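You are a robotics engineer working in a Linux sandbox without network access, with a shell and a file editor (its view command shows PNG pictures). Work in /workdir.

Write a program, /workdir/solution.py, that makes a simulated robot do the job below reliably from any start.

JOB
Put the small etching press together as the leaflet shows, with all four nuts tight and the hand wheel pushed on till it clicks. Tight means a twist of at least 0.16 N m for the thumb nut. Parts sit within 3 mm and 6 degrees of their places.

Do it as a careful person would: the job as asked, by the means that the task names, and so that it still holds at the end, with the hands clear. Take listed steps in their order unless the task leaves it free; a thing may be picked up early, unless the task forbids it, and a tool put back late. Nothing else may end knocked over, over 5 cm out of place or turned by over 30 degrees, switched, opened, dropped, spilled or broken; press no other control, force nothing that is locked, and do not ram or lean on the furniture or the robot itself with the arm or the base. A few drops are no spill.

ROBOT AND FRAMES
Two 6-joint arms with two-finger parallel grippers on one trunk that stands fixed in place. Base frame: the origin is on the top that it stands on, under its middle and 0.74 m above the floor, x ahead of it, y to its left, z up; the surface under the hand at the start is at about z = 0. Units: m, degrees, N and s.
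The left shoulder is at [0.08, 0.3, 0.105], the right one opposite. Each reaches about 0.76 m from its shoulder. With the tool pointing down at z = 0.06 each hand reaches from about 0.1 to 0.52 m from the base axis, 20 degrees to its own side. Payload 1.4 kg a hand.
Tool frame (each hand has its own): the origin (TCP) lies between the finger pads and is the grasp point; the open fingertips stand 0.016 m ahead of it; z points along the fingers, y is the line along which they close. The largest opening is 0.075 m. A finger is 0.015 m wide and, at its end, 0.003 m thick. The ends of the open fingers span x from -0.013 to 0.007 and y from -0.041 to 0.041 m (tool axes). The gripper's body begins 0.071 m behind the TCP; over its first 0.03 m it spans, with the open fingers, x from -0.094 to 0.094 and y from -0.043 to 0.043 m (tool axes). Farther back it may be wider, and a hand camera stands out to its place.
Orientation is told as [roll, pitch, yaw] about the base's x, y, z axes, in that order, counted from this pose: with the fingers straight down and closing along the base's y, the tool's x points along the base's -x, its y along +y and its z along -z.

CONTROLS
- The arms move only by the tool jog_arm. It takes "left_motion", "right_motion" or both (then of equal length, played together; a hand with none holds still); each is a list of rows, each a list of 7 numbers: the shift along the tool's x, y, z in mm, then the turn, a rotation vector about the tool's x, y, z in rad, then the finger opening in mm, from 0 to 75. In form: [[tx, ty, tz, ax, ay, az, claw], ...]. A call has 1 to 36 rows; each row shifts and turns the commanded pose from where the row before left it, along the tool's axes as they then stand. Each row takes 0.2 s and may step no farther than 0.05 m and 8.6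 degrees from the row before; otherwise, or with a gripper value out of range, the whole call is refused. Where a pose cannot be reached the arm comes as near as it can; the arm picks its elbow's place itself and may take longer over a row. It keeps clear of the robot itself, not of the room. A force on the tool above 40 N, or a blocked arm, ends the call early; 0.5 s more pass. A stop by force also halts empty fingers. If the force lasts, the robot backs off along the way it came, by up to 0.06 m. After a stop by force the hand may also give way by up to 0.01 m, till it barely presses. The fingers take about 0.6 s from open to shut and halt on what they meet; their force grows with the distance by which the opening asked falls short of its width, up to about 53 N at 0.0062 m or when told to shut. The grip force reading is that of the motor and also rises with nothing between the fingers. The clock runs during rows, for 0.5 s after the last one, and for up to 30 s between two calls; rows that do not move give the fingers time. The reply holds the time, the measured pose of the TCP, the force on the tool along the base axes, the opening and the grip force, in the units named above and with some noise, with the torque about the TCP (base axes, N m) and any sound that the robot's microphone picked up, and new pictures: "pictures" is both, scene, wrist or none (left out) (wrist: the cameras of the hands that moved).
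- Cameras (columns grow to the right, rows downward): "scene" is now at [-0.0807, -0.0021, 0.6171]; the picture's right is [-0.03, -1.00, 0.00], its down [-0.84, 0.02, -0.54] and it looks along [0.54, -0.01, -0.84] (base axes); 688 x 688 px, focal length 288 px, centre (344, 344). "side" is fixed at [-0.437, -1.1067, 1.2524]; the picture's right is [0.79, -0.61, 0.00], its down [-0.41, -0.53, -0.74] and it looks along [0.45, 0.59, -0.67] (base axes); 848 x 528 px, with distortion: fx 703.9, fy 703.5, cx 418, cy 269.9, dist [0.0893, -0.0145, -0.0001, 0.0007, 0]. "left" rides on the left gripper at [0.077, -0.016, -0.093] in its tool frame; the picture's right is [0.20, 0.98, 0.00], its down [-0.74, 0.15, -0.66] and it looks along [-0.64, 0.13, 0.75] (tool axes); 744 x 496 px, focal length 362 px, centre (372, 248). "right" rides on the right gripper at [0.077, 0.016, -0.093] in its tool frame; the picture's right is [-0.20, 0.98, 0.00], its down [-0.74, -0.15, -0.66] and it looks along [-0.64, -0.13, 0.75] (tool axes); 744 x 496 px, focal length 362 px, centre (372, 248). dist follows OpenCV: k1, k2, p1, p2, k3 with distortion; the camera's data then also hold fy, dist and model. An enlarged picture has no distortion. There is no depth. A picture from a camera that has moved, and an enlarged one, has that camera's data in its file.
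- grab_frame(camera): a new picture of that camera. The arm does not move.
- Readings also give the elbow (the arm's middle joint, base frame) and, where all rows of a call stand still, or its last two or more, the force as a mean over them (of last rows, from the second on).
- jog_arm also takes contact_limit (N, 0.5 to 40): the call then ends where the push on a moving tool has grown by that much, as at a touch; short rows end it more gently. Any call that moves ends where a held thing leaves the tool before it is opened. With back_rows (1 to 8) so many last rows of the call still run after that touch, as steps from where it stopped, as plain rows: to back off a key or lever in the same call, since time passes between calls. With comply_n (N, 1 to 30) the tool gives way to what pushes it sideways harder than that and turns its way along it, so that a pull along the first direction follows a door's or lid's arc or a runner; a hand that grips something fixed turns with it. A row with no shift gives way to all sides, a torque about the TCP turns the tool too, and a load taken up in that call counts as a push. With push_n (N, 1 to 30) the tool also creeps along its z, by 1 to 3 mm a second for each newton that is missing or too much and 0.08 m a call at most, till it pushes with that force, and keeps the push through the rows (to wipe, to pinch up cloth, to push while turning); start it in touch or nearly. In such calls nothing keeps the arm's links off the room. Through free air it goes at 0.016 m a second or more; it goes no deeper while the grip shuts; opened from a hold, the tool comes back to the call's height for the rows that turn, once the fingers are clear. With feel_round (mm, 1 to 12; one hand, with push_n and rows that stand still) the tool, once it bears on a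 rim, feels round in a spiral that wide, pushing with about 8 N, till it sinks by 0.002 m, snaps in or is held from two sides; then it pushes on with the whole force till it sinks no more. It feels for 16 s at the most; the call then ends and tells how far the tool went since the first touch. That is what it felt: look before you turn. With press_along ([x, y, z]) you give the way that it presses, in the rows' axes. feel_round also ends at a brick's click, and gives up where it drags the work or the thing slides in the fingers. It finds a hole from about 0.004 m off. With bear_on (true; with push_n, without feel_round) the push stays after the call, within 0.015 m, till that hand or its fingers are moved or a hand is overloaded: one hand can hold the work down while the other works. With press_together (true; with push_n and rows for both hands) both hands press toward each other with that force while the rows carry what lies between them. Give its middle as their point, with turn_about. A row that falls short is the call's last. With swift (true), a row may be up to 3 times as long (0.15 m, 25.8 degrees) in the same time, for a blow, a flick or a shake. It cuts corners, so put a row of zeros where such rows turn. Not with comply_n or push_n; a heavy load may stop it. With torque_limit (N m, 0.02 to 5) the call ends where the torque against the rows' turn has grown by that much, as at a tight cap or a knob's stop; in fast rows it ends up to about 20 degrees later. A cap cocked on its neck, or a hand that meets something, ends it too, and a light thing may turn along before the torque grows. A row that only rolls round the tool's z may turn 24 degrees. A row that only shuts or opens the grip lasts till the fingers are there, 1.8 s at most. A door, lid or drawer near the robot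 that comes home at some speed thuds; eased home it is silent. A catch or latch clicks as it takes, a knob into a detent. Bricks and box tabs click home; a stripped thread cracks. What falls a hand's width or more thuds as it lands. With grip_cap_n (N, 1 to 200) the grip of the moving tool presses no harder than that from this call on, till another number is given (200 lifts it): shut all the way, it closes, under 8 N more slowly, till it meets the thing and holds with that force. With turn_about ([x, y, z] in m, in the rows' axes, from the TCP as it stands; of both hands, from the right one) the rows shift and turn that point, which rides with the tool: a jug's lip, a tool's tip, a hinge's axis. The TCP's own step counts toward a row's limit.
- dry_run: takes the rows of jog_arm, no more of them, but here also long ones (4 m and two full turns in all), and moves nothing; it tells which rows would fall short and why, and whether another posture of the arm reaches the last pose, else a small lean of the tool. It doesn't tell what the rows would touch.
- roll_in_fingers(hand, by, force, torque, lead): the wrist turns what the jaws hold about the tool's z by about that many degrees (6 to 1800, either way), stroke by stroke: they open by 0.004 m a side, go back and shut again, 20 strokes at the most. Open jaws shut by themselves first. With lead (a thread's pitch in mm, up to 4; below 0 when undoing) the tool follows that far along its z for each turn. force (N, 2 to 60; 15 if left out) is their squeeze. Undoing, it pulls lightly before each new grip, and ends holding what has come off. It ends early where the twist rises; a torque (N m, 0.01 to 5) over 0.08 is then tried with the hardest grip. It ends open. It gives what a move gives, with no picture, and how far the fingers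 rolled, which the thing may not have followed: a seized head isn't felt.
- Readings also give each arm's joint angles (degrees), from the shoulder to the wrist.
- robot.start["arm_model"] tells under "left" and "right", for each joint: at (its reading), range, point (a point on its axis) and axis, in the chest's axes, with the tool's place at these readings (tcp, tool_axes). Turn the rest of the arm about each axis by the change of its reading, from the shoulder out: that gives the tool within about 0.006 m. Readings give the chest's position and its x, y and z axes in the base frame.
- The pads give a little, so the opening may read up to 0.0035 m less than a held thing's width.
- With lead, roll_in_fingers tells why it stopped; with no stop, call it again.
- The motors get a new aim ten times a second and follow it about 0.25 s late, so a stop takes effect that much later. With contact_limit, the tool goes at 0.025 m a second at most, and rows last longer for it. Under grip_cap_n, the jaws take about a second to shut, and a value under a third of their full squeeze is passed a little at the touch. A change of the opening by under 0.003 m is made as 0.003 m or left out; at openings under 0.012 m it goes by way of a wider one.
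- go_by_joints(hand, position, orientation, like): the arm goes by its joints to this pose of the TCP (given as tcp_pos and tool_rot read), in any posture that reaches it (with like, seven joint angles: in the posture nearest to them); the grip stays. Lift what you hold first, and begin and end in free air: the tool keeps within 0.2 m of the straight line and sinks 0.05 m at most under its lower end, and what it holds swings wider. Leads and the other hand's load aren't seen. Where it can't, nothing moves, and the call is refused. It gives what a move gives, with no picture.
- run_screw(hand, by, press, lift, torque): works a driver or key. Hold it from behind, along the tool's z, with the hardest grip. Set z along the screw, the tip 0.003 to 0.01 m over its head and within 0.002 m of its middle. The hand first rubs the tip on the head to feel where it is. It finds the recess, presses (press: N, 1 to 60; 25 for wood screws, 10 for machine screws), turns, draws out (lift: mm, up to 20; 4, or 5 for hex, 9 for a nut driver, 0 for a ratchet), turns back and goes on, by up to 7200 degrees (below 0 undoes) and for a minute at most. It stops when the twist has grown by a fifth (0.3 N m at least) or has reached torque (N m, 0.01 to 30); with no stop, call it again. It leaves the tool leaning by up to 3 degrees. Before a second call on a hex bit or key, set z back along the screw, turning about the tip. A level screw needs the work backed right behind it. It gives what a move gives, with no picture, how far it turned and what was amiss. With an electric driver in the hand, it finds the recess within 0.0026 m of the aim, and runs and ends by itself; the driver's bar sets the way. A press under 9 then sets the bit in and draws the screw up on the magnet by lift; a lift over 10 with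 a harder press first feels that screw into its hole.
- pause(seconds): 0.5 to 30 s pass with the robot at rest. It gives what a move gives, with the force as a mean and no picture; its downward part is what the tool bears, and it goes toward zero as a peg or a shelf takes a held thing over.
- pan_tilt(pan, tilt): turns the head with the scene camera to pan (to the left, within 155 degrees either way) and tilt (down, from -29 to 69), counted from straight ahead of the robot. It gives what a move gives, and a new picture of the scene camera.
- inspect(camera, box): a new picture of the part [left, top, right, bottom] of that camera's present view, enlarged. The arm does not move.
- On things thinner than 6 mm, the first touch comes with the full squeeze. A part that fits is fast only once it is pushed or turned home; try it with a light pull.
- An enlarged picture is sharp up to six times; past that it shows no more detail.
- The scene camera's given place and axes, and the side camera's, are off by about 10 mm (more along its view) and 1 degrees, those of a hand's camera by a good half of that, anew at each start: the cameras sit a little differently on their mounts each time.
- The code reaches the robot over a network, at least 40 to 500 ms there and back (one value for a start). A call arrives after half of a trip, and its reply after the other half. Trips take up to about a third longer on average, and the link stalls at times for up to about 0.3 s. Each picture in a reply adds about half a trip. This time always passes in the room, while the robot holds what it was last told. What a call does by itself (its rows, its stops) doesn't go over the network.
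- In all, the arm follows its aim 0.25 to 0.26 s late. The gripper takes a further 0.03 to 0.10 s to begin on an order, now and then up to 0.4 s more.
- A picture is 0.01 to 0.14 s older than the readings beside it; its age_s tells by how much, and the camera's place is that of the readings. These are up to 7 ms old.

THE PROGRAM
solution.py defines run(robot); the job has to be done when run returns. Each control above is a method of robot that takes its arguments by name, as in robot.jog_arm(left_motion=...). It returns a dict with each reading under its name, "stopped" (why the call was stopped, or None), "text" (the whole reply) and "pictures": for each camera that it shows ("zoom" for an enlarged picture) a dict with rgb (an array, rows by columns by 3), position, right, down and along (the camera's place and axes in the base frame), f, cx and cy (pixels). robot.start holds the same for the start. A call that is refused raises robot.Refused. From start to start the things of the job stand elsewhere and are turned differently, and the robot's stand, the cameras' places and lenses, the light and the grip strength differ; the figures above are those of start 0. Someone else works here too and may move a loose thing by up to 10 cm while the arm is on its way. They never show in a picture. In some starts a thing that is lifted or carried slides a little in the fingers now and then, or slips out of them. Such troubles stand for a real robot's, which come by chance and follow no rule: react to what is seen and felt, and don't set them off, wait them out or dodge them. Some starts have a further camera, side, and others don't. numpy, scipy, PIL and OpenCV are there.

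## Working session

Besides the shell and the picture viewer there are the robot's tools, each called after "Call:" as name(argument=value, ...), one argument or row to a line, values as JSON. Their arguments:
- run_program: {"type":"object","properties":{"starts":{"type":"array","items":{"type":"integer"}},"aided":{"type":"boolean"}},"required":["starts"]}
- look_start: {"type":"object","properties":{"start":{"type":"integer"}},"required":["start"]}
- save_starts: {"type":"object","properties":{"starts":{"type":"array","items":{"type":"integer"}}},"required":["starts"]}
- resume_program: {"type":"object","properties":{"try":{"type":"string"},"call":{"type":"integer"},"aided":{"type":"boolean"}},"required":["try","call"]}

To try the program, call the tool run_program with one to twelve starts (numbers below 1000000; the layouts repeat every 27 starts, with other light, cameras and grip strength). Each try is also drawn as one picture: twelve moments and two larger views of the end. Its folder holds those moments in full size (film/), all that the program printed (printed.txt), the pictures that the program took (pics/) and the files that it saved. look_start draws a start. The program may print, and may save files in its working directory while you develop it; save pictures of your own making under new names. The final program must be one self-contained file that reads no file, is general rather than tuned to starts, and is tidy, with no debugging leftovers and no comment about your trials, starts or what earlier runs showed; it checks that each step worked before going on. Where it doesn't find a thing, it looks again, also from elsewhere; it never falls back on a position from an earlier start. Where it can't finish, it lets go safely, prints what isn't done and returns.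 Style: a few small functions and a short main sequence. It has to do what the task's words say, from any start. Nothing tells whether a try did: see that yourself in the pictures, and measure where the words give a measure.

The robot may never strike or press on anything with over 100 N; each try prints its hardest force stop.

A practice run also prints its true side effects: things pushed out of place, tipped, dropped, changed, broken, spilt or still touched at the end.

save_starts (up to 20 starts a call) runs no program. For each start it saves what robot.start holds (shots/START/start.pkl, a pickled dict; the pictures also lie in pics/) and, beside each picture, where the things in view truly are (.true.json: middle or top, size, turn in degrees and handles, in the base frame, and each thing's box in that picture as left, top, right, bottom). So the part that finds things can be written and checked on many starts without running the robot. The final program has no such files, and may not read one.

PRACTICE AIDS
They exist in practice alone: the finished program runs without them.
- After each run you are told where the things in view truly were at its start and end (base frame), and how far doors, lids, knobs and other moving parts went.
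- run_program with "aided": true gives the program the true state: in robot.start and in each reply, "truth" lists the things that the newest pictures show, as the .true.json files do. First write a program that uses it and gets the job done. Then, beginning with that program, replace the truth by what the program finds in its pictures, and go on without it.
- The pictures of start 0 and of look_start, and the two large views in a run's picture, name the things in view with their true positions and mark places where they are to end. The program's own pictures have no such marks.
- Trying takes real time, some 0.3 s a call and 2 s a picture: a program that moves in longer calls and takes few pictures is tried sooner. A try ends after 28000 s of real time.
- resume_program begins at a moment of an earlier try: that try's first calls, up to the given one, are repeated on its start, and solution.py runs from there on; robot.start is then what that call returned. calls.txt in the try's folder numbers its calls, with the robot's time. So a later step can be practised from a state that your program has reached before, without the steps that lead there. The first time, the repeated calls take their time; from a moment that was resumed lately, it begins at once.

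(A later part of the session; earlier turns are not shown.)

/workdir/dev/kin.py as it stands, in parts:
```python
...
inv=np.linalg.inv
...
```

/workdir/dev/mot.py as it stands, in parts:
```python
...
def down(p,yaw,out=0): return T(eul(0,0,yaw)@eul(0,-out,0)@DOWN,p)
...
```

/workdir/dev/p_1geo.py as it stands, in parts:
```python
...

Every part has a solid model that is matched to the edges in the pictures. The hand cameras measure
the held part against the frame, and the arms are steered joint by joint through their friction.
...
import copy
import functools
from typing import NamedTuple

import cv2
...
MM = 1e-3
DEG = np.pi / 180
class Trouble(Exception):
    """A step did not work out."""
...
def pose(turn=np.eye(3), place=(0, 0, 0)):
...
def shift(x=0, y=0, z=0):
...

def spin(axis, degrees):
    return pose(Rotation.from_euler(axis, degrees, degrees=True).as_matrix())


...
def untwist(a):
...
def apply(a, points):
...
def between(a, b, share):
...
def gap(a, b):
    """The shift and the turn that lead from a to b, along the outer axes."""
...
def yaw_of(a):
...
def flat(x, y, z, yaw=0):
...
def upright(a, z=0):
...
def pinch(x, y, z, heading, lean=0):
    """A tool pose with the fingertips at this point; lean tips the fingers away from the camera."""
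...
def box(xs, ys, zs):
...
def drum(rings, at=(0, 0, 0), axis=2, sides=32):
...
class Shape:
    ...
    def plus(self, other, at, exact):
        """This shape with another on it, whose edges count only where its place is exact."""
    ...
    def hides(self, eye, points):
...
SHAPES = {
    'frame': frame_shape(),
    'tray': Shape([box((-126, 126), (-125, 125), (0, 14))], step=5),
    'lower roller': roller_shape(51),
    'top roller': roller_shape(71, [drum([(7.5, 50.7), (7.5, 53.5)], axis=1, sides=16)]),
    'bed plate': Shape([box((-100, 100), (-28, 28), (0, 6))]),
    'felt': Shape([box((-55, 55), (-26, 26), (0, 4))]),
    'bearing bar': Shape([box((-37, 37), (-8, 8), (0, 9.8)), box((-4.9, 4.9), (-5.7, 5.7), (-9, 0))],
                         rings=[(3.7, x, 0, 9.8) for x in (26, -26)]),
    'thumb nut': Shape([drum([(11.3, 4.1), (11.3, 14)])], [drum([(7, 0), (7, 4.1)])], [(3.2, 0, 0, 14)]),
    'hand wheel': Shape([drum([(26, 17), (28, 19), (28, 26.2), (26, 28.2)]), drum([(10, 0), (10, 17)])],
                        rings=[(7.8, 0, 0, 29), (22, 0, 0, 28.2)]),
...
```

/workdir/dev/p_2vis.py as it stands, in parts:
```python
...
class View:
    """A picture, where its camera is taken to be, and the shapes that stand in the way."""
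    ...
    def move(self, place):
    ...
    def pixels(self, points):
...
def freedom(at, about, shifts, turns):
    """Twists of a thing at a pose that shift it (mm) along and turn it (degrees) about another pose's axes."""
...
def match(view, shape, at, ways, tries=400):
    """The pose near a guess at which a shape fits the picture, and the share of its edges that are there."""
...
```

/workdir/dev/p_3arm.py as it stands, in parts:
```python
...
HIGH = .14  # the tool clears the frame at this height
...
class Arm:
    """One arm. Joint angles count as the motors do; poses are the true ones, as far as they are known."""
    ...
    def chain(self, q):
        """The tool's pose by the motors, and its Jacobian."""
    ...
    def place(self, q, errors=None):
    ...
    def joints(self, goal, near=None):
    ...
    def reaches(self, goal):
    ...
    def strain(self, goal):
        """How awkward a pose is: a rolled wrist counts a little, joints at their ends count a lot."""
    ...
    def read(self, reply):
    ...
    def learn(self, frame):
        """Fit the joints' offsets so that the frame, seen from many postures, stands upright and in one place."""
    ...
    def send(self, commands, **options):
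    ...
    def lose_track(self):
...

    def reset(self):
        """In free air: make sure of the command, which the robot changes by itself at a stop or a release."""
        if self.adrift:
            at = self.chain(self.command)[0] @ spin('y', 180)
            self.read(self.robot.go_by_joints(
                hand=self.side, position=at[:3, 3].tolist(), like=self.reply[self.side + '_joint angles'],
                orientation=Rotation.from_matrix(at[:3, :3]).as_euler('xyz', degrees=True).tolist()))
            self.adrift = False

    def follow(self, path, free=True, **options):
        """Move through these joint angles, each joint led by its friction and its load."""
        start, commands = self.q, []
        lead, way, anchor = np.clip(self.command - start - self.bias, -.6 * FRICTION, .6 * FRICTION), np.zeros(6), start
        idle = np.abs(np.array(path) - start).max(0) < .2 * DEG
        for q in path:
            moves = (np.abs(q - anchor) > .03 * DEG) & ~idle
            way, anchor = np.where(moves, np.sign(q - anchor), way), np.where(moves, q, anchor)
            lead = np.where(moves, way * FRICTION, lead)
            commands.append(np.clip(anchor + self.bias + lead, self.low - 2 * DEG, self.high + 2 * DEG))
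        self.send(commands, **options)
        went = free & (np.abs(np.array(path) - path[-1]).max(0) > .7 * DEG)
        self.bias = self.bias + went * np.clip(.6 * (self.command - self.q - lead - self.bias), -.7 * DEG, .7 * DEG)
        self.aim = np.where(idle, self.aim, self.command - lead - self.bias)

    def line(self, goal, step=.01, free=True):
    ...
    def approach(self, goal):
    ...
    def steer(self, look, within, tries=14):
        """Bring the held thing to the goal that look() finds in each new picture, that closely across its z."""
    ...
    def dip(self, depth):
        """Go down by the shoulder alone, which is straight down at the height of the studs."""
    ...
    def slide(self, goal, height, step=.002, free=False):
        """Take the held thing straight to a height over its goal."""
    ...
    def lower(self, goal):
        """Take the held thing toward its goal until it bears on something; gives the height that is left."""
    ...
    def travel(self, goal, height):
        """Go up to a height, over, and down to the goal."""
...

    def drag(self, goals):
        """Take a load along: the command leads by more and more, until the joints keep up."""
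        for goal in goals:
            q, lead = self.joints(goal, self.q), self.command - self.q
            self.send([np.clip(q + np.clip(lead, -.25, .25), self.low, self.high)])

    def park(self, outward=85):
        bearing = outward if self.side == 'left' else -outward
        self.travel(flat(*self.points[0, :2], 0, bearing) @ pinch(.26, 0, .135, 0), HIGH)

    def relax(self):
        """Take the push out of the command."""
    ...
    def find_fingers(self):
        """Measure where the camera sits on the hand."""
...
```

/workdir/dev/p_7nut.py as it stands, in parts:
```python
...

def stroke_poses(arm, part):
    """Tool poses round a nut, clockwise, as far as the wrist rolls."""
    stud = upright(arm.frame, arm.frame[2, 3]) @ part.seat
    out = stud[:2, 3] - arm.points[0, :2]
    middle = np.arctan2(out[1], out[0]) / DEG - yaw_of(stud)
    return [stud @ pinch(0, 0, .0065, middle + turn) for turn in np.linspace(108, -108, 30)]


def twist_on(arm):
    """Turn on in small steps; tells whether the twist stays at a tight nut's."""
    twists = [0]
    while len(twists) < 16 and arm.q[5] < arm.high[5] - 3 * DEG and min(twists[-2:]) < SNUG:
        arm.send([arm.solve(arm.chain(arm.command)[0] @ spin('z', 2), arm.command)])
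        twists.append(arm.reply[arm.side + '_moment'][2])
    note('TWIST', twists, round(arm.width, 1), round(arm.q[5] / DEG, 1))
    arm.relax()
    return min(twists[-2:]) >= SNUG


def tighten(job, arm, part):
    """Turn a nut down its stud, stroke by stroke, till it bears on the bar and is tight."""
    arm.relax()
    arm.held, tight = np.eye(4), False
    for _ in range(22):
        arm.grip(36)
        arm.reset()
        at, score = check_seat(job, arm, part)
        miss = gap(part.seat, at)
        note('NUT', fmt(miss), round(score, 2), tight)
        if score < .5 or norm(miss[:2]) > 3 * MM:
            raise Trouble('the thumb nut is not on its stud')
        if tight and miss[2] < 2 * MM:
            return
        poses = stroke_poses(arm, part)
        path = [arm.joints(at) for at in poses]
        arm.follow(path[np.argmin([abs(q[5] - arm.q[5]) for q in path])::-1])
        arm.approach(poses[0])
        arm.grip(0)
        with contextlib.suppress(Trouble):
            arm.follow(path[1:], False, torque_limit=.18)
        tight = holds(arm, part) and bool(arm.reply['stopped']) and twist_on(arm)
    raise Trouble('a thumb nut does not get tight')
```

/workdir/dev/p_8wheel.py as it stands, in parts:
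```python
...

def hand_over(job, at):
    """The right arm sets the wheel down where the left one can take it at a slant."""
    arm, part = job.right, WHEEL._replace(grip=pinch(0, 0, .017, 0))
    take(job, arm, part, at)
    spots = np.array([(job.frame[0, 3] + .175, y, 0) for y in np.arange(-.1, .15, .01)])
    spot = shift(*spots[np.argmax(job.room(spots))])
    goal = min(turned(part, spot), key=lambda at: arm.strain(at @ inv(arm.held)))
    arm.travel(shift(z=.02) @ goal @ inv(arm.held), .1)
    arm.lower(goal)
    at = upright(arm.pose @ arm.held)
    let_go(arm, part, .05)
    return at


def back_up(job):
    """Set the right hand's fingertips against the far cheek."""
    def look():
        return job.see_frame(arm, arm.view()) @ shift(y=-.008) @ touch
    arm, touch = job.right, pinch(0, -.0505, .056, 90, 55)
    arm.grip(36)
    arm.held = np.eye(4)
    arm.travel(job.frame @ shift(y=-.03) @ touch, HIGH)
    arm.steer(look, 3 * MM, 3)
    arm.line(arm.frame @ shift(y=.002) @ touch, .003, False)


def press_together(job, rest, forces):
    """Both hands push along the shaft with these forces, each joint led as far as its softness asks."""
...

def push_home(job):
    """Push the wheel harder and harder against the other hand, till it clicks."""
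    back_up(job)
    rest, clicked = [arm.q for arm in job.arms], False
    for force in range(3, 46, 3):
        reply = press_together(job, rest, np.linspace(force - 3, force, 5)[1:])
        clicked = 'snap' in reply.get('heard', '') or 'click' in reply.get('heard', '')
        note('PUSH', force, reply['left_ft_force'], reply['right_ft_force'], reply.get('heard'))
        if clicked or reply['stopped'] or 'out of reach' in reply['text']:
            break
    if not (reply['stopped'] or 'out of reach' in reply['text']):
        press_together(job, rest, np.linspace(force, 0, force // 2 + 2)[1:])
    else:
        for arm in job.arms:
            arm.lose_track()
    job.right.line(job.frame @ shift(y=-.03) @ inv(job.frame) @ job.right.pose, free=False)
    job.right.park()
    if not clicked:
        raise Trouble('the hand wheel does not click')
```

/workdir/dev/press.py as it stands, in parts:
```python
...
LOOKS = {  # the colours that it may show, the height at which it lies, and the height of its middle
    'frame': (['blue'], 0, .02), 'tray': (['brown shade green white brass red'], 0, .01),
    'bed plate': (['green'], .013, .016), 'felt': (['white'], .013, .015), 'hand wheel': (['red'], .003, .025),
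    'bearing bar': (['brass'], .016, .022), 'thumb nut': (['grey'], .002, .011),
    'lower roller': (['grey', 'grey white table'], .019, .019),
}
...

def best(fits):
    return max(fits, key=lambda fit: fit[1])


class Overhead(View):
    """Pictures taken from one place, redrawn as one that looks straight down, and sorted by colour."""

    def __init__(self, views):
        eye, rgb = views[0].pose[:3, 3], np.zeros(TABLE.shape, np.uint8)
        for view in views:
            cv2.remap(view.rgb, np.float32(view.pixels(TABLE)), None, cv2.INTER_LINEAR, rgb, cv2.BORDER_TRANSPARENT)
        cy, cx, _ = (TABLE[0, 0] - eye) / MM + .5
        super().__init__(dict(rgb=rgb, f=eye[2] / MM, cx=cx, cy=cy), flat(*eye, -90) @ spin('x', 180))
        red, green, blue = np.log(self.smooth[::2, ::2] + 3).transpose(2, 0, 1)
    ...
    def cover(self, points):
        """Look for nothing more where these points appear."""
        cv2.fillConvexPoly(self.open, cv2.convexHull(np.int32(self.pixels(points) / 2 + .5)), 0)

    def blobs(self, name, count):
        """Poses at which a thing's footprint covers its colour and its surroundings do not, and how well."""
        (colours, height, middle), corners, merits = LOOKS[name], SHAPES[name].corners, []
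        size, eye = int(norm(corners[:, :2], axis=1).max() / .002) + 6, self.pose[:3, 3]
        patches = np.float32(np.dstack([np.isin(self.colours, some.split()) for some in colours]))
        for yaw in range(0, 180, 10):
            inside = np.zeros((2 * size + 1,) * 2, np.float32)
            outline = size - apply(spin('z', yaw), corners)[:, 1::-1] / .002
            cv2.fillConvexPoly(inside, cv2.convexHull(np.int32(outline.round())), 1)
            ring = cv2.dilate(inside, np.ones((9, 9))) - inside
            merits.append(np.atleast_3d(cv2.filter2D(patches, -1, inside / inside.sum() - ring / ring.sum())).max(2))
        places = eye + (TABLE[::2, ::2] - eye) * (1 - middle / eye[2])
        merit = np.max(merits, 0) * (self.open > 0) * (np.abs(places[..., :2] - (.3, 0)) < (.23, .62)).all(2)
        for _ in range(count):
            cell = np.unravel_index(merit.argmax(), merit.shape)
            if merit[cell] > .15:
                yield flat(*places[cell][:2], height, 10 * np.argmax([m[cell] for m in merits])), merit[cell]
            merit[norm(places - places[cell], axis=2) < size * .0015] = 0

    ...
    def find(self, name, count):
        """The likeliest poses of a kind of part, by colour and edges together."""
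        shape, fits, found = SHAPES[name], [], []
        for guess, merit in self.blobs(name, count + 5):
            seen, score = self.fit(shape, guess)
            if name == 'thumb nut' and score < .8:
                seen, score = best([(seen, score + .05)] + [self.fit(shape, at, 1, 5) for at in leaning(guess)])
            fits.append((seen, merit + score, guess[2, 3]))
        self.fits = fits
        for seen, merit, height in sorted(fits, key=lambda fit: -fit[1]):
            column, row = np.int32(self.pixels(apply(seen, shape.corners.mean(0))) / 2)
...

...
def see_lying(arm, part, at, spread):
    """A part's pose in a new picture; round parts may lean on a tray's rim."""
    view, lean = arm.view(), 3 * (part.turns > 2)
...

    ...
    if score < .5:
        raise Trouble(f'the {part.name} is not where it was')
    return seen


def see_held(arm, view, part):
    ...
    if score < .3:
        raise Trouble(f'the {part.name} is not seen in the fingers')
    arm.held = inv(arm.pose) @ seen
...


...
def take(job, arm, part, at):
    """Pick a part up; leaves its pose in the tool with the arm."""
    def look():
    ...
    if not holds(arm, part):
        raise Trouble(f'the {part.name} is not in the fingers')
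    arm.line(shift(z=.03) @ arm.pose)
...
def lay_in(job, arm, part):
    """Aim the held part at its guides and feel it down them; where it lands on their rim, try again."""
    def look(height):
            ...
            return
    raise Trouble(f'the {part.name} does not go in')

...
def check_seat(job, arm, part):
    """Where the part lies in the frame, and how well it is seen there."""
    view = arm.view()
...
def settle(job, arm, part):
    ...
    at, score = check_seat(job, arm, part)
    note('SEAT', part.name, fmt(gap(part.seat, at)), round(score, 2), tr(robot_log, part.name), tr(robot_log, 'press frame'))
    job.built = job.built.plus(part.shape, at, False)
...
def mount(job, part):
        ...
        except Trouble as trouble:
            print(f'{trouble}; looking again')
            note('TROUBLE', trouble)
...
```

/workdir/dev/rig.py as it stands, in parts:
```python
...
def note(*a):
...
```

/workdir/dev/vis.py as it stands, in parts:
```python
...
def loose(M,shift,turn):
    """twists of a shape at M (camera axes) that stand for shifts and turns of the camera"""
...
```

```bash
cd /workdir/dev; mkdir -p old26; cp p_*.py old26/
python3 - <<'E'
s=open('p_1geo.py').read()
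s=s.replace('''def spin(axis, degrees):''','''def along(at, distance):
    """A shift along a pose's z."""
    return shift(*at[:3, 2] * distance)


def spin(axis, degrees):''')
open('p_1geo.py','w').write(s)

s=open('p_2vis.py').read()
s=s.rstrip('\n')+'''


def best(fits):
    return max(fits, key=lambda fit: fit[1])


'''
open('p_2vis.py','w').write(s)

s=open('p_3arm.py').read()
a=s.index("    def reset(self):"); b=s.index("    def follow(")
s=s[:a]+'''    def reset(self):
        """In free air: make sure of the command, which the robot changes by itself at a stop or a release."""
        if self.adrift:
            at, self.adrift = self.chain(self.command)[0] @ spin('y', 180), False
            with contextlib.suppress(self.robot.Refused):
                self.read(self.robot.go_by_joints(
                    hand=self.side, position=at[:3, 3].tolist(), like=self.reply[self.side + '_joint angles'],
                    orientation=Rotation.from_matrix(at[:3, :3]).as_euler('xyz', degrees=True).tolist()))

'''+s[b:]
a=s.index("    def drag(self"); b=s.index("    def park(")
s=s[:a]+'''    def drag(self, goals):
        """Take a load along: the command leads by more and more, until the joints keep up."""
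        last = self.q
        for goal in goals + goals[-1:] * 8:
            if norm(gap(self.pose, goals[-1]) / (.007, .007, 1, 1, 1, .04)) < 1:
                return
            lead, last = self.command - last + .7 * (last - self.q), self.joints(goal, self.q)
            self.send([np.clip(last + np.clip(lead, -.25, .25), self.low, self.high)])

'''+s[b:]
s=s.rstrip('\n')+'\n\n\n'
open('p_3arm.py','w').write(s)
E
cat > p_4find.py <<'E'
# ---------------------------------------------------------------- finding things

# Against the table's: log of red to green, of blue to green and of brightness; then how far each strays.
COLOURS = {
    'table': (0, 0, -.2, .08, .06, .35), 'shade': (.2, -.1, -1.8, .2, .16, .5), 'brown': (.3, -.09, -.85, .13, .09, .4),
    'blue': (-.49, .41, -1.25, .22, .15, .6), 'grey': (-.06, .12, -1.1, .1, .08, .7),
    'green': (-.24, 0, -1, .1, .1, .45), 'white': (-.07, .13, .3, .08, .07, .2),
    'brass': (.15, -.6, -.5, .15, .25, .8), 'red': (.78, .06, -.55, .3, .12, .6),
}
LOOKS = {  # the sets of colours that it may show, the height at which it lies, and the height of its middle
    'frame': (['blue', 'blue green white'], 0, .02), 'tray': (['brown shade green white brass red'], 0, .01),
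    'bed plate': (['green'], .013, .016), 'felt': (['white'], .013, .015), 'hand wheel': (['red'], .003, .025),
    'bearing bar': (['brass'], .016, .022), 'lower roller': (['grey', 'grey white table'], .019, .019),
    'thumb nut': (['grey', 'grey shade'], .002, .011),
}
TABLE = np.dstack(np.meshgrid(np.arange(.62, 0, -MM), np.arange(.64, -.68, -MM), 0, indexing='ij'))


def leaning(at):
    """The ways in which a round part may lean on a tray's rim."""
    return [at @ spin('z', turn) @ shift(z=.003) @ spin('x', 22) @ spin('z', -turn) for turn in range(0, 360, 60)]


class Overhead(View):
    """Pictures taken from one place, redrawn as one that looks straight down, and sorted by colour."""

    def __init__(self, views):
        eye, rgb = views[0].pose[:3, 3], np.zeros(TABLE.shape, np.uint8)
        for view in views:
            cv2.remap(view.rgb, np.float32(view.pixels(TABLE)), None, cv2.INTER_LINEAR, rgb, cv2.BORDER_TRANSPARENT)
        cy, cx, _ = (TABLE[0, 0] - eye) / MM + .5
        super().__init__(dict(rgb=rgb, f=eye[2] / MM, cx=cx, cy=cy), flat(*eye, -90) @ spin('x', 180))
        red, green, blue = np.log(self.smooth[::2, ::2] + 3).transpose(2, 0, 1)
        tint, self.open = np.dstack([red - green, blue - green, (red + green + blue) / 3]), rgb[::2, ::2].max(2)
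        shown = tint[self.open > 0]
        tint -= np.median(shown[shown[:, 2] > np.quantile(shown[:, 2], .6)], 0)
        costs = [(((tint - c[:3]) / c[3:]) ** 2 / 2 + np.log(c[3:])).sum(2) for c in COLOURS.values()]
        self.colours = np.array(list(COLOURS))[np.argmin(costs, 0)]

    def cells(self, points):
        return tuple(np.clip(np.int32(self.pixels(points) / 2 + .5)[..., ::-1], 0, np.subtract(self.open.shape, 1)).T)

    def cover(self, points):
        """Look for nothing more where these points appear."""
        cv2.fillConvexPoly(self.open, cv2.convexHull(np.int32(self.pixels(points) / 2 + .5)), 0)

    def sunk(self, seen, height):
        """A pose set upright and moved along the line of sight to a height."""
        eye = self.pose[:3, 3]
        return flat(*eye + (seen[:3, 3] - eye) * (eye[2] - height) / (eye[2] - seen[2, 3]), yaw_of(seen))

    def blobs(self, name, count):
        """Poses at which a thing's footprint covers its colour and its surroundings do not, and how well."""
        (colours, height, middle), corners, merits = LOOKS[name], SHAPES[name].corners, []
        size, eye = int(norm(corners[:, :2], axis=1).max() / .002) + 6, self.pose[:3, 3]
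        patches = [np.float32(np.isin(self.colours, some.split())) for some in colours]
        for yaw in range(0, 180, 10):
            inside = np.zeros((2 * size + 1,) * 2, np.float32)
            outline = size - apply(spin('z', yaw), corners)[:, 1::-1] / .002
            cv2.fillConvexPoly(inside, cv2.convexHull(np.int32(outline.round())), 1)
            ring = cv2.dilate(inside, np.ones((9, 9))) - inside
            merits.append(np.max([cv2.filter2D(patch, -1, inside / inside.sum() - ring / ring.sum()) for patch in patches], 0))
        places = eye + (TABLE[::2, ::2] - eye) * (1 - middle / eye[2])
        merit = np.max(merits, 0) * (self.open > 0) * (np.abs(places[..., :2] - (.31, 0)) < (.23, .62)).all(2)
        for _ in range(count):
            cell = np.unravel_index(merit.argmax(), merit.shape)
            if merit[cell] > .15:
                yield flat(*places[cell][:2], height, 10 * np.argmax([m[cell] for m in merits])), merit[cell]
            merit[norm(places - places[cell], axis=2) < size * .0015] = 0

    def fit(self, shape, guess, spread=1, lean=0):
        ways = np.vstack([freedom(guess, guess, (4 * spread, 4 * spread, 0), (lean, lean, 4 * spread)),
                          freedom(guess, shift(*self.pose[:3, 3]), (0, 0, 10), 0)])
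        return match(self, shape, guess, ways, 200 * spread ** 2)

    def trays(self):
        fits = [self.fit(SHAPES['tray'], guess, 2) for guess, _ in self.blobs('tray', 3)]
        return [self.sunk(seen, 0) for seen, score in fits if score > .55]

    def find(self, name, count):
        """The likeliest poses of a kind of part, by colour and edges together."""
        shape, fits, found = SHAPES[name], [], []
        for guess, merit in self.blobs(name, count and count + 4):
            seen, score = self.fit(shape, guess)
            if name == 'thumb nut' and score < .8:
                seen, score = best([(seen, score + .05)] + [self.fit(shape, at, 1, 5) for at in leaning(guess)])
            fits.append((seen, merit + score))
        self.fits = fits
        for seen, merit in sorted(fits, key=lambda fit: -fit[1]):
            if merit > 1.25 and len(found) < count and self.open[self.cells(apply(seen, shape.corners.mean(0)))]:
                self.cover(apply(seen, shape.corners))
                found.append(self.sunk(seen, LOOKS[name][1]))
        return found

    def parts(self, names):
        """The poses of these parts by their names. The top roller is told by its brass collar."""
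        kinds = [name.replace('top', 'lower') for name in names]
        found = {name: self.find(name, kinds.count(name)) for name in LOOKS if name not in ('frame', 'tray')}
        collar = MM * np.array(box(range(-8, 9, 2), range(48, 58, 2), (5,)))
        rollers, found['lower roller'], found['top roller'] = found['lower roller'], [], []
        for at in rollers:
            at, brass = best((end, (self.colours[self.cells(apply(end, collar))] == 'brass').sum()) for end in (at, at @ spin('z', 180)))
            found['top roller' if brass > 3 else 'lower roller'].append(at)
        return found


def label_side(view, frame):
    """How much more of the yellow WHEEL SIDE label lies on the blue base toward the frame's +y than toward its -y."""
    points = MM * np.array(box(range(-20, 21, 2), (50.5, -50.5), (6.8,)))
    points = points[~SHAPES['frame'].hides(apply(inv(frame), view.pose[:3, 3]), points)]
    cells = np.int32(view.pixels(apply(frame, points)).round())
    shown = ((cells >= 0) & (cells < view.size)).all(1)
    red, _, blue = view.smooth[cells[shown, 1], cells[shown, 0]].T
    return np.sign(red - blue) @ np.sign(points[shown, 1])


def head_view(robot, arms):
    """The table in three enlarged pictures of the head's camera, without the shoulders."""
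    scene, tiles = View(robot.pan_tilt(pan=0, tilt=57)['pictures']['scene']), []
    for y in (.38, -.02, -.42):
        half = .4 * scene.f
        middle = np.clip(scene.pixels(np.array([.27, y, 0])), half, scene.size - half)
        tiles.append(robot.inspect(camera='scene', box=np.int32([*middle - half, *middle + half]).tolist()))
    table = Overhead([View(tile['pictures']['zoom']) for tile in tiles])
    for arm in arms:
        table.cover(MM * drum([(45, 0), (45, 150)]) + arm.points[0] * (1, 1, 0))
    return table


E
cat > p_5job.py <<'E'
# ---------------------------------------------------------------- what is known of the table

class Job:
    """The frame with what is mounted on it, and the loose things."""

    def __init__(self, robot, parts):
        self.robot, self.todo = robot, list(parts)
        self.left, self.right = self.arms = Arm(robot, 'left'), Arm(robot, 'right')
        self.frame, self.built, self.trays, self.loose = None, SHAPES['frame'], [], {}
        self.drift = np.eye(4)  # from where the head sees things to where the hands find them
        self.busy, self.brought, self.tried = None, None, []

    def use(self, arm):
        """Get the other arm out of the way."""
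        if self.busy not in (None, arm):
            self.busy.park()
        self.busy = arm
        return arm

    def see_frame(self, arm, view, spread=1.):
        """The frame's pose in a picture of this arm, which also teaches the arm its errors."""
        guess = self.frame if arm.frame is None else arm.frame
        ways = np.vstack([freedom(guess, guess, (8, 8, 0), (0, 0, 3)), freedom(guess, view.pose, 3, 1.5)]) * spread
        seen, score = match(view, self.built, guess, ways, int(400 * spread ** 2) + 100)
        if score < .5:
            if spread > 3:
                raise Trouble('the frame is not where it was')
            self.frame_moved(guess)
            return self.see_frame(arm, view, 3.5)
        arm.frame = arm.learn(seen)
        view.move(arm.pose @ arm.mount)
        self.frame = upright(arm.frame)
        return arm.frame

    def frame_moved(self, to):
        self.frame = upright(to)
        for arm in self.arms:
            arm.frame, arm.sightings = None, []

    def posts(self, with_frame=True):
        """What stands about, as rows of x, y, radius and height: tray rims, loose things, the pole, the shoulders."""
        rim = [(x * .125, y * .123, 0) for t in np.linspace(-1, 1, 40) for x, y in ((t, 1), (t, -1), (1, t), (-1, t))]
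        posts = [(*place[:2], .003, .02) for tray in self.trays for place in apply(tray, rim)]
        posts += [(.03, 0, .05, 1), (.08, .3, .08, 1), (.08, -.3, .08, 1)]
        for name, places in self.loose.items():
            posts += [(*at[:2, 3], .012 if name == 'thumb nut' else .028, at[2, 3] + .032) for at in places]
        for x, y, _ in box(np.linspace(-.08, .08, 9), (-.035, 0, .035), (0,)) * with_frame:
            posts.append((*apply(self.frame, (x, y, 0))[:2], .022, .11 if abs(x) < .03 else .055))
        return np.array(posts)


def room(posts, points):
    """How far points are from the posts that stand as high as they."""
    apart = norm(points[:, None, :2] - posts[:, :2], axis=2) - posts[:, 2]
    return np.where(points[:, 2:] < posts[:, 3], apart, 1).min(1)


def find_frame(job, table):
    known = [] if job.frame is None else [inv(job.drift) @ job.frame]
    guesses = known + [guess @ spin('z', turn) for guess, _ in table.blobs('frame', 2) for turn in (0, -25, 25)]
    seen, score = best(table.fit(job.built, guess, 2) for guess in guesses)
    if score < .5:
        raise Trouble('the frame is not to be seen')
    table.cover(apply(seen, job.built.corners))
    ends = (seen, seen @ spin('z', 180))
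    seen = table.sunk(max(ends, key=lambda at: label_side(table, at) + 10 * guesses[0][:3, 0] @ at[:3, 0] * len(known)), 0)
    if known and norm(gap(known[0], seen) / (.045, .045, 1, 1, 1, .15)) < 1:
        job.drift = shift(*gap(seen, job.frame)[:3])
    else:
        job.frame_moved(job.drift @ seen)


def survey(job, outward=85):
    """Park the arms and find the frame, the trays and the parts that are still loose."""
    for arm in job.arms:
        arm.park(outward)
    table, job.busy = head_view(job.robot, job.arms), None
    find_frame(job, table)
    job.trays = [job.drift @ at for at in table.trays()] or job.trays
    found = table.parts([part.name for part in job.todo])
    job.loose = {name: [job.drift @ at for at in places] for name, places in found.items()}
    note('SURVEY', fmt(untwist(job.frame)), fmt(untwist(job.drift)), len(job.trays), {k: [(a[:2, 3] * 1e3).round().tolist() for a in v] for k, v in job.loose.items() if v})


def seek(job, name):
    """Look for a part with the arms here and there, then through the hands' cameras."""
    for outward in (85, 20):
        if not job.loose[name]:
            survey(job, outward)
    for arm, outward in itertools.product(job.arms, (45, 0, -45)):
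        if not job.loose[name]:
            job.use(arm).park(outward)
            table = Overhead([arm.view()])
            table.cover(apply(job.frame, job.built.corners))
            job.loose[name] = table.parts([part.name for part in job.todo])[name]
    if not job.loose[name]:
        raise Trouble(f'no {name} is to be seen')


# ---------------------------------------------------------------- the frame

def frame_station(job):
    """The free spot nearest to the one where both arms reach down onto the frame, wheel side to the left."""
    rim, posts = np.array(box(np.linspace(-.1, .1, 9), (-.055, 0, .055), (0,))), job.posts(False)
    spots = [shift(x, y) for x in np.arange(.195, .24, .01) for y in np.arange(-.1, .1, .005)]
    return max(spots, key=lambda at: 5 * min(room(posts, apply(at, rim)).min(), .015) - norm(at[:2, 3] - (.2, -.03)))


def frame_route(job, station):
    """Poses of the frame on its way: to a spot with room, round, and on to the station."""
    spots = np.array(box(np.arange(.2, .3, .005), np.arange(-.12, .15, .005), (0,)))
    spot = spots[np.argmax(5 * np.minimum(room(job.posts(False), spots), .13) - norm(spots - station[:3, 3], axis=1)), :2]
    yaw, route = yaw_of(job.frame), [job.frame]
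    for stop in ([flat(*spot, 0, yaw), shift(*spot)] if abs(yaw) > 20 else []) + [station]:
        start = route[-1]
        change = gap(start, stop)
        count = int(max(norm(change[:3]) / .015, norm(change[3:]) / .13)) + 1
        route += [between(start, stop, (k + 1) / count) for k in range(count)]
    return route


def best_hold(job, route):
    """The arm and the grip on an end wall that take the frame farthest along its route."""
    def progress(hold):
        arm, grip = hold
        angles = [arm.joints(at @ grip) for at in route]
        good = [arm.reaches(at @ grip) and (at @ grip)[0, 3] < .43 and abs(q[5]) < 1.85 for at, q in zip(route, angles)]
        count = (good + [False]).index(False)
        return count, -max(norm((at @ grip)[:2, 3] - arm.points[0, :2]) for at in route[:count + 1])
    holds = [(arm, pinch(x, 0, .017, heading)) for arm in job.arms for x in (.0796, -.0796) for heading in (90, -90)]
    hold = max(holds, key=progress)
    return *hold, route[:progress(hold)[0]]


def drag_frame(job, route):
    arm, grip, route = best_hold(job, route)
    if len(route) < 2:
        raise Trouble('no arm reaches the frame')
    job.use(arm).grip(45)
    arm.travel(shift(z=.105) @ job.frame @ grip, HIGH)
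    view = arm.view()
    frame = job.see_frame(arm, view, 3)
    note('LABEL', label_side(view, frame))
    if label_side(view, frame) < -8:
        return job.frame_moved(frame @ spin('z', 180))
    arm.line(shift(z=.04) @ frame @ grip)
    frame = job.see_frame(arm, arm.view())
    arm.line(frame @ grip)
    arm.grip(0)
    held = inv(frame) @ arm.pose
    try:
        if not 7 < arm.width < 13:
            raise Trouble("the frame's end wall is not in the fingers")
        arm.drag([shift(z=MM) @ at @ held for at in route[1:]])
    finally:
        arm.relax()
        arm.grip(40)
        job.frame_moved(arm.pose @ inv(held))
        arm.line(shift(z=.105) @ job.frame @ grip, .02)
    job.see_frame(arm, arm.view(), 2)


def calibrate(job, arm):
    """Look at the frame from two postures."""
    job.use(arm).grip(75)
    for heading, lean in ((-80 if arm.side == 'left' else 80, 15), (0, 8)):
        arm.travel(job.frame @ spin('z', heading) @ pinch(.025, 0, .13, 0, lean), HIGH)
        job.see_frame(arm, arm.view(), 2)
        note('CAL', np.degrees(arm.errors[:6]).round(1), arm.errors[6:] * 1e3)


def place_frame(job):
    """Bring the frame to where both arms reach down onto it, and let them measure it there."""
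    station = frame_station(job)
    for within in np.linspace(.018, .035, 7):
        miss = gap(job.frame, station)
        note('FRAME', fmt(miss), tr(robot_log, 'press frame'))
        if norm(miss[:2]) < within and abs(miss[5]) < 7 * DEG:
            calibrate(job, job.right)
            calibrate(job, job.left)
            return survey(job)
        drag_frame(job, frame_route(job, station))
    raise Trouble('the frame could not be brought within reach')


E
cat > p_6part.py <<'E'
# ---------------------------------------------------------------- taking and laying in

class Part(NamedTuple):
    name: str
    side: str
    seat: np.ndarray  # in the frame
    grip: np.ndarray  # in the part
    width: float  # mm, between the fingers
    clear: float  # over the seat: where it clears the frame,
    rim: float  # where it meets its guides,
    slack: float  # and where it may be let go
    turns: int = 2  # in how many turns about its z it looks the same
    force: float = 200

    @property
    def shape(self):
        return SHAPES[self.name]


LOWER_ROLLER = Part('lower roller', 'left', shift(z=.0245), pinch(0, .0095, -.004, -90, 13), 28, .1, .066, .014)
BED = Part('bed plate', 'left', shift(z=.0385), pinch(.054, 0, -.002, 0, 8), 56, .078, .004, .002)
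FELT = Part('felt', 'right', shift(z=.0445), pinch(.047, 0, -.001, 0), 52, .07, .001, .007, force=12)
TOP_ROLLER = Part('top roller', 'left', shift(z=.0625), pinch(0, .002, -.004, -90, 10), 28, .064, .028, .004, 1)
BARS = [Part('bearing bar', 'right', shift(0, y, .0775), pinch(0, 0, .002, 0, 8), 16, .044, .022, .004) for y in (.041, -.041)]
NUTS = [Part('thumb nut', 'right', shift(x, y, .0875), pinch(0, 0, .0045, 0), 22.6, .032, .0125, .0085, 24)
        for y in (.041, -.041) for x in (.026, -.026)]
WHEEL = Part('hand wheel', 'left', shift(0, .0535, .0625) @ spin('x', -90) @ spin('z', -90),
             pinch(0, 0, .0225, 0, -35) @ shift(z=.008), 56, .05, .0175, .005, 24)


def holds(arm, part):
    return arm.claw == 0 and abs(arm.width - part.width) < 4


def turned(part, at):
    return [at @ spin('z', 360 * k / part.turns) for k in range(part.turns)]


def see_lying(job, arm, part, at, spread):
    """A part's pose in a new picture; round parts may lean on a tray's rim."""
    def fit(guess):
        ways = np.vstack([freedom(guess, guess, (6, 6, 1.5), (lean, lean, 4 * (not lean))), freedom(guess, view.pose, 2, .7)])
        return match(view, part.shape, guess, ways * spread, int(300 * spread ** 2) + 100)
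    view, lean = arm.view([(job.built, job.frame)]), 3 * (part.turns > 2)
    seen, score = fit(at)
    if lean and spread > 1 and (score < .5 or part is not WHEEL and part.name == 'thumb nut'):
        seen, score = best([(seen, score + .03)] + [fit(guess) for guess in leaning(at)])
    if score < .5:
        raise Trouble(f'the {part.name} is not where it was')
    return seen


def see_held(arm, view, part):
    at = arm.pose @ arm.held
    seen, score = match(view, part.shape, at, freedom(at, arm.pose, (2, .4, 2), (.7, 4, .7)), 200)
    if score < .3:
        raise Trouble(f'the {part.name} is not seen in the fingers')
    arm.held = inv(arm.pose) @ seen
    view.blockers.append((part.shape, seen))


def best_grip(job, arm, part, at):
    """The turn of a part and the grip on it that leave the hand room in an easy posture, and their merit."""
    def rate(turn, lean):
        grip = shift(z=.009) @ spin('y', lean) @ shift(z=-.009) @ part.grip
        tool = at @ turn @ grip
        failed = sum(norm(gap(tool, other) / (.03, .03, .03, .5, .5, .5)) < 1 for other in job.tried)
        space = min(room(posts, apply(tool, hand)).min(), .008)
        return (turn, grip), 100 * space - arm.strain(tool) - 2 * (lean * DEG) ** 2 - .5 * failed
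    half, posts = part.width / 2 + 6, job.posts()
    hand = MM * np.array(box((-10, 6), (-half - 3, half + 3), (13,)) + box((-27, 7), (-half - 6, half + 6), (-13,)) +
                         box((-90, 0, 95), (-43, 0, 43), (-75,)))
    leans = (0, -15, 15, -30, 30) if .7 < at[2, 2] < .98 and part.turns > 2 else (0,)
    return best(rate(turn, lean) for turn in turned(part, np.eye(4)) for lean in leans)


def take(job, arm, part, at):
    """Pick a part up; leaves its pose in the tool with the arm."""
    def look():
        nonlocal seen
        seen = see_lying(job, arm, part, seen, 1)
        return seen @ shift(z=.018)
    job.use(arm).grip(min(part.width + 11, 75))
    (turn, grip), _ = best_grip(job, arm, part, at)
    job.tried.append(at @ turn @ grip)
    arm.travel(at @ turn @ shift(z=.07) @ grip @ shift(x=.02), HIGH)
    seen = see_lying(job, arm, part, at, 2.5)
    if seen[2, 2] < .98:
        (turn, grip), _ = best_grip(job, arm, part, pose(seen[:3, :3], at[:3, 3]))
    seen, arm.held = seen @ turn, inv(grip)
    arm.travel(seen @ shift(z=.025) @ grip, min(seen[2, 3] + .07, HIGH))
    arm.steer(look, 1.5 * MM, 5)
    for gain in (1, 1.5):
        if arm.miss(seen)[2] > MM:
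            arm.line(along(seen, -gain * arm.miss(seen)[2]) @ arm.pose, .003, False)
    note('GRASP', part.name, fmt(arm.miss(seen)))
    arm.held = shift(y=-(inv(arm.pose) @ seen)[1, 3]) @ inv(arm.pose) @ seen
    arm.grip(0, part.force)
    if not holds(arm, part):
        raise Trouble(f'the {part.name} is not in the fingers')
    job.loose[part.name] = [other for other in job.loose[part.name] if norm(gap(other, seen)[:2]) > .025]
    job.tried.pop()
    arm.line(along(seen, .03) @ arm.pose)
    see_held(arm, arm.view(), part)
    note('HELD', fmt(gap(inv(grip), arm.held)))


def hover(job, arm, part):
    """Go over a part's seat; gives the seat, turned as it suits the arm."""
    frame = job.frame if arm.frame is None else arm.frame
    seat = min(turned(part, part.seat), key=lambda at: arm.strain(frame @ at @ shift(z=part.rim) @ inv(arm.held)))
    above = frame @ seat @ shift(z=part.clear) @ inv(arm.held)
    job.use(arm).travel(above, max(above[2, 3], .125))
    job.brought = part
    return seat


def lay_in(job, arm, part):
    """Aim the held part at its guides and feel it down them; where it lands on their rim, try again."""
    def look(height):
        view = arm.view()
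        see_held(arm, view, part)
        return job.see_frame(arm, view) @ seat @ shift(z=height)
    seat, near = hover(job, arm, part), part.rim + .0045
    goal = arm.steer(lambda: look(part.clear), 3.5 * MM, 3) @ shift(z=-part.clear)
    for x, y in [(0, 0)] * 2 + [(.5, 0), (-.5, 0), (0, .5), (0, -.5)] * 2:
        arm.slide(goal, near + .006, .006, arm.miss(goal)[2] > near)
        goal = arm.steer(lambda: look(near) @ shift(x * MM, y * MM), .7 * MM) @ shift(z=-near)
        if part.seat[2, 3] > .07:
            arm.dip(arm.miss(goal)[2] - part.rim + .004)
        arm.lower(goal)
        miss = arm.miss(look(0))
        note('LOW', part.name, fmt(miss))
        if miss[2] < part.slack and norm(miss[:2]) < (6 if part.rim > .01 else 1.6) * MM:
            return
    raise Trouble(f'the {part.name} does not go in')


def let_go(arm, part, away):
    arm.relax()
    arm.grip(min(part.width + 12, 75))
    arm.line(away @ arm.pose, free=False)


def put_down(job, arm, part, takers=()):
    """Set a held part down in the open, where the takers (arm and part) can get at it; gives its pose."""
    def merit(spot):
        return sum(best_grip(job, hand, it._replace(turns=min(it.turns, 8)), spot)[1] for hand, it in ((arm, part), *takers))
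    posts, size = job.posts(), norm(part.shape.corners[:, :2], axis=1).max()
    spots = np.array(box(np.arange(.14, .41, .025), np.arange(-.2, .21, .025), (0,)))
    space = room(posts, spots)
    spot = max((shift(*spot) for spot in spots[space >= min(size + .025, space.max())]), key=merit)
    goal = shift(z=-part.shape.corners[:, 2].min()) @ spot @ best_grip(job, arm, part, spot)[0][0]
    note('PUT', fmt(untwist(goal)))
    job.use(arm).travel(shift(z=.02) @ goal @ inv(arm.held), HIGH)
    arm.lower(goal)
    at = upright(arm.pose @ arm.held, goal[2, 3])
    let_go(arm, part, shift(z=.05))
    return at


def see_seat(job, arm, part, spread=1):
    """Where the part lies in the frame, and how well it is seen there."""
    view = arm.view()
    frame = job.see_frame(arm, view)
    view.blockers.append((job.built, frame))
    seat = frame @ part.seat
    seen, score = match(view, part.shape, seat, freedom(seat, seat, (2, 2, 3), (1, 1, 2)) * spread, 400 * spread ** 2)
    return inv(frame) @ seen, score


def seated(part, at, height=.0035):
    miss = untwist(inv(part.seat) @ at)
    return norm(miss[:2]) < .0025 and abs(miss[2]) < height and norm(miss[3:]) < 4 * DEG


E
python3 - <<'E'
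s=open('/workdir/dev/p_7nut.py').read()
a=s.index("def stroke_poses"); b=s.index("def twist_on")
s=s[:a]+'''def stroke_poses(arm, part, height):
    """Tool poses round a nut at this height over its seat: clockwise as far as the wrist rolls, and bearing down."""
    stud = upright(arm.frame, arm.frame[2, 3]) @ part.seat
    out = stud[:2, 3] - arm.points[0, :2]
    middle = np.arctan2(out[1], out[0]) / DEG - yaw_of(stud)
    helix = np.linspace((108, max(height, 0)), (-108, max(height - .004, 0)), 30)
    return [stud @ pinch(0, 0, .0065 + z, middle + turn) for turn, z in helix]


'''+s[b:]
a=s.index("def tighten")
s=s[:a]+'''def stroke(arm, part, height):
    """Take a new grip on a nut and turn it; tells whether it came tight."""
    poses = stroke_poses(arm, part, height)
    back = [arm.joints(at) for at in stroke_poses(arm, part, 0)]
    back = [arm.joints(shift(z=max(height, 0)) @ arm.place(q), q) for q in back]
    arm.follow(back[np.argmin([abs(q[5] - arm.q[5]) for q in back])::-1])
    arm.approach(poses[0])
    arm.grip(0)
    try:
        with contextlib.suppress(Trouble):
            arm.follow([arm.joints(at) for at in poses[1:]], False, torque_limit=.18)
        return holds(arm, part) and bool(arm.reply['stopped']) and twist_on(arm)
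    finally:
        arm.grip(36)


def tighten(job, arm, part):
    """Turn a nut down its stud, stroke by stroke, till it bears on the bar and is tight."""
    arm.relax()
    arm.grip(36)
    arm.held, tight = np.eye(4), False
    for _ in range(22):
        arm.reset()
        at, score = see_seat(job, arm, part)
        miss = gap(part.seat, at)
        note('NUT', fmt(miss), round(score, 2), tight)
        if score < .5 or norm(miss[:2]) > 3 * MM:
            raise Trouble('the thumb nut is not on its stud')
        if tight and miss[2] < 2 * MM:
            return
        tight = stroke(arm, part, miss[2])
    raise Trouble('a thumb nut does not get tight')


'''
s=s.replace('''    poses = stroke_poses(arm, part, height)
    back = [arm.joints(at) for at in stroke_poses(arm, part, 0)]
    back = [arm.joints(shift(z=max(height, 0)) @ arm.place(q), q) for q in back]
''','''    poses = stroke_poses(arm, part, height)
    back = [arm.joints(pose(at[:3, :3], poses[0][:3, 3])) for at in poses]
''')
open('/workdir/dev/p_7nut.py','w').write(s)

s=open('/workdir/dev/p_8wheel.py').read()
a=s.index("def hand_over"); b=s.index("def back_up")
s=s[:a]+s[b:]
a=s.index("def push_home")
s=s[:a]+'''def push_home(job):
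    """Push the wheel harder and harder against the other hand, till it clicks."""
    back_up(job)
    rest = [arm.q for arm in job.arms]
    for force in range(3, 46, 3):
        reply = press_together(job, rest, np.linspace(force - 3, force, 5)[1:])
        clicked = any(sound in reply.get('heard', '') for sound in ('snap', 'click'))
        stopped = reply['stopped'] or 'out of reach' in reply['text']
        note('PUSH', force, reply['left_ft_force'], reply['right_ft_force'], reply.get('heard'))
        if clicked or stopped:
            break
    if stopped:
        for arm in job.arms:
            arm.lose_track()
    else:
        press_together(job, rest, np.linspace(force, 0, force // 2 + 2)[1:])
    if clicked:
        job.left.relax()
        job.left.grip(WHEEL.width + 12)
    job.right.line(shift(*job.frame[:3, 1] * -.03) @ job.right.pose, free=False)
    job.right.park()
    if not clicked:
        raise Trouble('the hand wheel does not click')


'''
open('/workdir/dev/p_8wheel.py','w').write(s)
s=open('/workdir/dev/p_1geo.py').read()
s=s.replace("import functools\n","import functools\nimport itertools\n")
open('/workdir/dev/p_1geo.py','w').write(s)
s=open('/workdir/dev/p_6part.py').read()
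s=s.replace("(score < .5 or part is not WHEEL and part.name == 'thumb nut')","(score < .5 or part.name == 'thumb nut')")
open('/workdir/dev/p_6part.py','w').write(s)
E
cat > p_9main.py <<'E'
# ---------------------------------------------------------------- the job

def left_in_frame(job, arm, part):
    """The pose of a part that was brought to the frame and is not seen anywhere else."""
    if job.brought is part and len(job.loose[part.name]) < sum(other.name == part.name for other in job.todo):
        arm.held = inv(part.grip)
        hover(job, arm, part)
        at, score = see_seat(job, arm, part, 3)
        note('LEFT IN', fmt(gap(part.seat, at)), round(score, 2))
        return at if score > .65 else None


def fetch(job, arm, part):
    """Take a part up, unless it turns out to sit in its place already; the other arm brings what is too far."""
    at = left_in_frame(job, arm, part)
    if at is not None:
        if seated(part, at, part.slack if part.name == 'thumb nut' else .003):
            return False
        at = arm.frame @ at
    else:
        seek(job, part.name)
        at = job.loose[part.name][0]
    if at[1, 3] * np.sign(arm.points[0, 1]) < -.11:
        other = job.right if arm is job.left else job.left
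        straight = part._replace(grip=pinch(0, 0, .017, 0)) if part is WHEEL else part
        take(job, other, straight, at)
        at = put_down(job, other, straight, [(arm, part)])
    take(job, arm, part, at)
    return True


def mount(job):
    """Bring the next part to its seat, make it fast, and see that it sits right."""
    part = job.todo[0]
    arm = getattr(job, part.side)
    if holds(arm, part) or fetch(job, arm, part):
        lay_in(job, arm, part)
        if part is WHEEL:
            push_home(job)
    if part.name == 'thumb nut':
        tighten(job, arm, part)
    let_go(arm, part, along(job.frame @ part.seat, min(part.clear, .06) - max(arm.miss(job.frame @ part.seat)[2], 0) * (arm.held[2, 3] != 0)))
    at, score = see_seat(job, arm, part)
    note('SEAT', part.name, fmt(gap(part.seat, at)), round(score, 2), tr(robot_log, part.name), tr(robot_log, 'press frame'))
    if score < .5 or not seated(part, at):
        raise Trouble(f'the {part.name} does not sit right')
    job.built = job.built.plus(part.shape, at)
    job.todo.pop(0)


def withdraw(job):
    """After trouble: take the hands back and up, with the part if it is still held."""
    for arm in job.arms:
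        with contextlib.suppress(Trouble):
            arm.relax()
            if job.todo and holds(arm, job.todo[0]):
                arm.line(along(arm.pose @ arm.held, .025) @ arm.pose, free=False)
            elif arm.claw == 0:
                arm.grip(min(arm.width + 12, 75))
            arm.line(shift(z=max(HIGH - arm.pose[2, 3], 0)) @ arm.pose, free=False)


def persist(step, job):
    """Do a step; after trouble, look at everything anew and try again."""
    for attempt in range(6):
        try:
            if attempt:
                withdraw(job)
                survey(job)
            return step(job)
        except (Trouble, job.robot.Refused) as trouble:
            print(f'{trouble}; looking again')
            note('TROUBLE', trouble)
            last = trouble
    raise Trouble(last)


def wake(job):
    """Let each hand's camera measure its own place, then look at the table."""
    for arm in job.arms:
        for outward in (15, 0, 35):
            arm.park(outward)
            if arm.find_fingers():
                break
    survey(job)


def clear_hands(job):
    """Set down what is still held, and park both arms."""
    withdraw(job)
    for arm in job.arms:
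        if job.todo and holds(arm, job.todo[0]):
            put_down(job, arm, job.todo[0])
        arm.park()


def run(robot):
    job = Job(robot, [LOWER_ROLLER, BED, FELT, TOP_ROLLER, *BARS, *NUTS, WHEEL])
    try:
        persist(wake, job)
        persist(place_frame, job)
        while job.todo:
            persist(mount, job)
        print('The press is put together.')
    except Trouble as trouble:
        print(f"Stopped: {trouble}. Not done: {', '.join(part.name for part in job.todo)}.")
    with contextlib.suppress(Trouble):
        persist(clear_hands, job)
E
grep -n "Refused" kin.py; sed -n '/class Log/,/^def load_log/p' kin.py
```

```text
42:        s.r=robot; s.start=robot.start; s.Refused=robot.Refused; s.f=open('log.pkl','wb'); s.n=0; s.put('start',{},robot.start)
class Log:
    def __init__(s,robot):
        s.r=robot; s.start=robot.start; s.Refused=robot.Refused; s.f=open('log.pkl','wb'); s.n=0; s.put('start',{},robot.start)
    def put(s,name,kw,r):
        os.makedirs('im',exist_ok=True)
        for k,v in r.get('pictures',{}).items(): cv2.imwrite(f'im/{s.n:04d}_{k}.jpg',v['rgb'][...,::-1],[cv2.IMWRITE_JPEG_QUALITY,96,cv2.IMWRITE_JPEG_SAMPLING_FACTOR,cv2.IMWRITE_JPEG_SAMPLING_FACTOR_444])
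        r=dict(r); r['pictures']={k:{a:b for a,b in v.items() if a!='rgb'} for k,v in r.get('pictures',{}).items()}
        pickle.dump((s.n,name,kw,r),s.f); s.f.flush()
        if r.get('truth'): s.truth=r['truth']
    def __getattr__(s,name):
        def f(**kw):
            r=getattr(s.r,name)(**kw); s.n+=1; s.put(name,kw,r); return r
        return f
def load_log(d):
```

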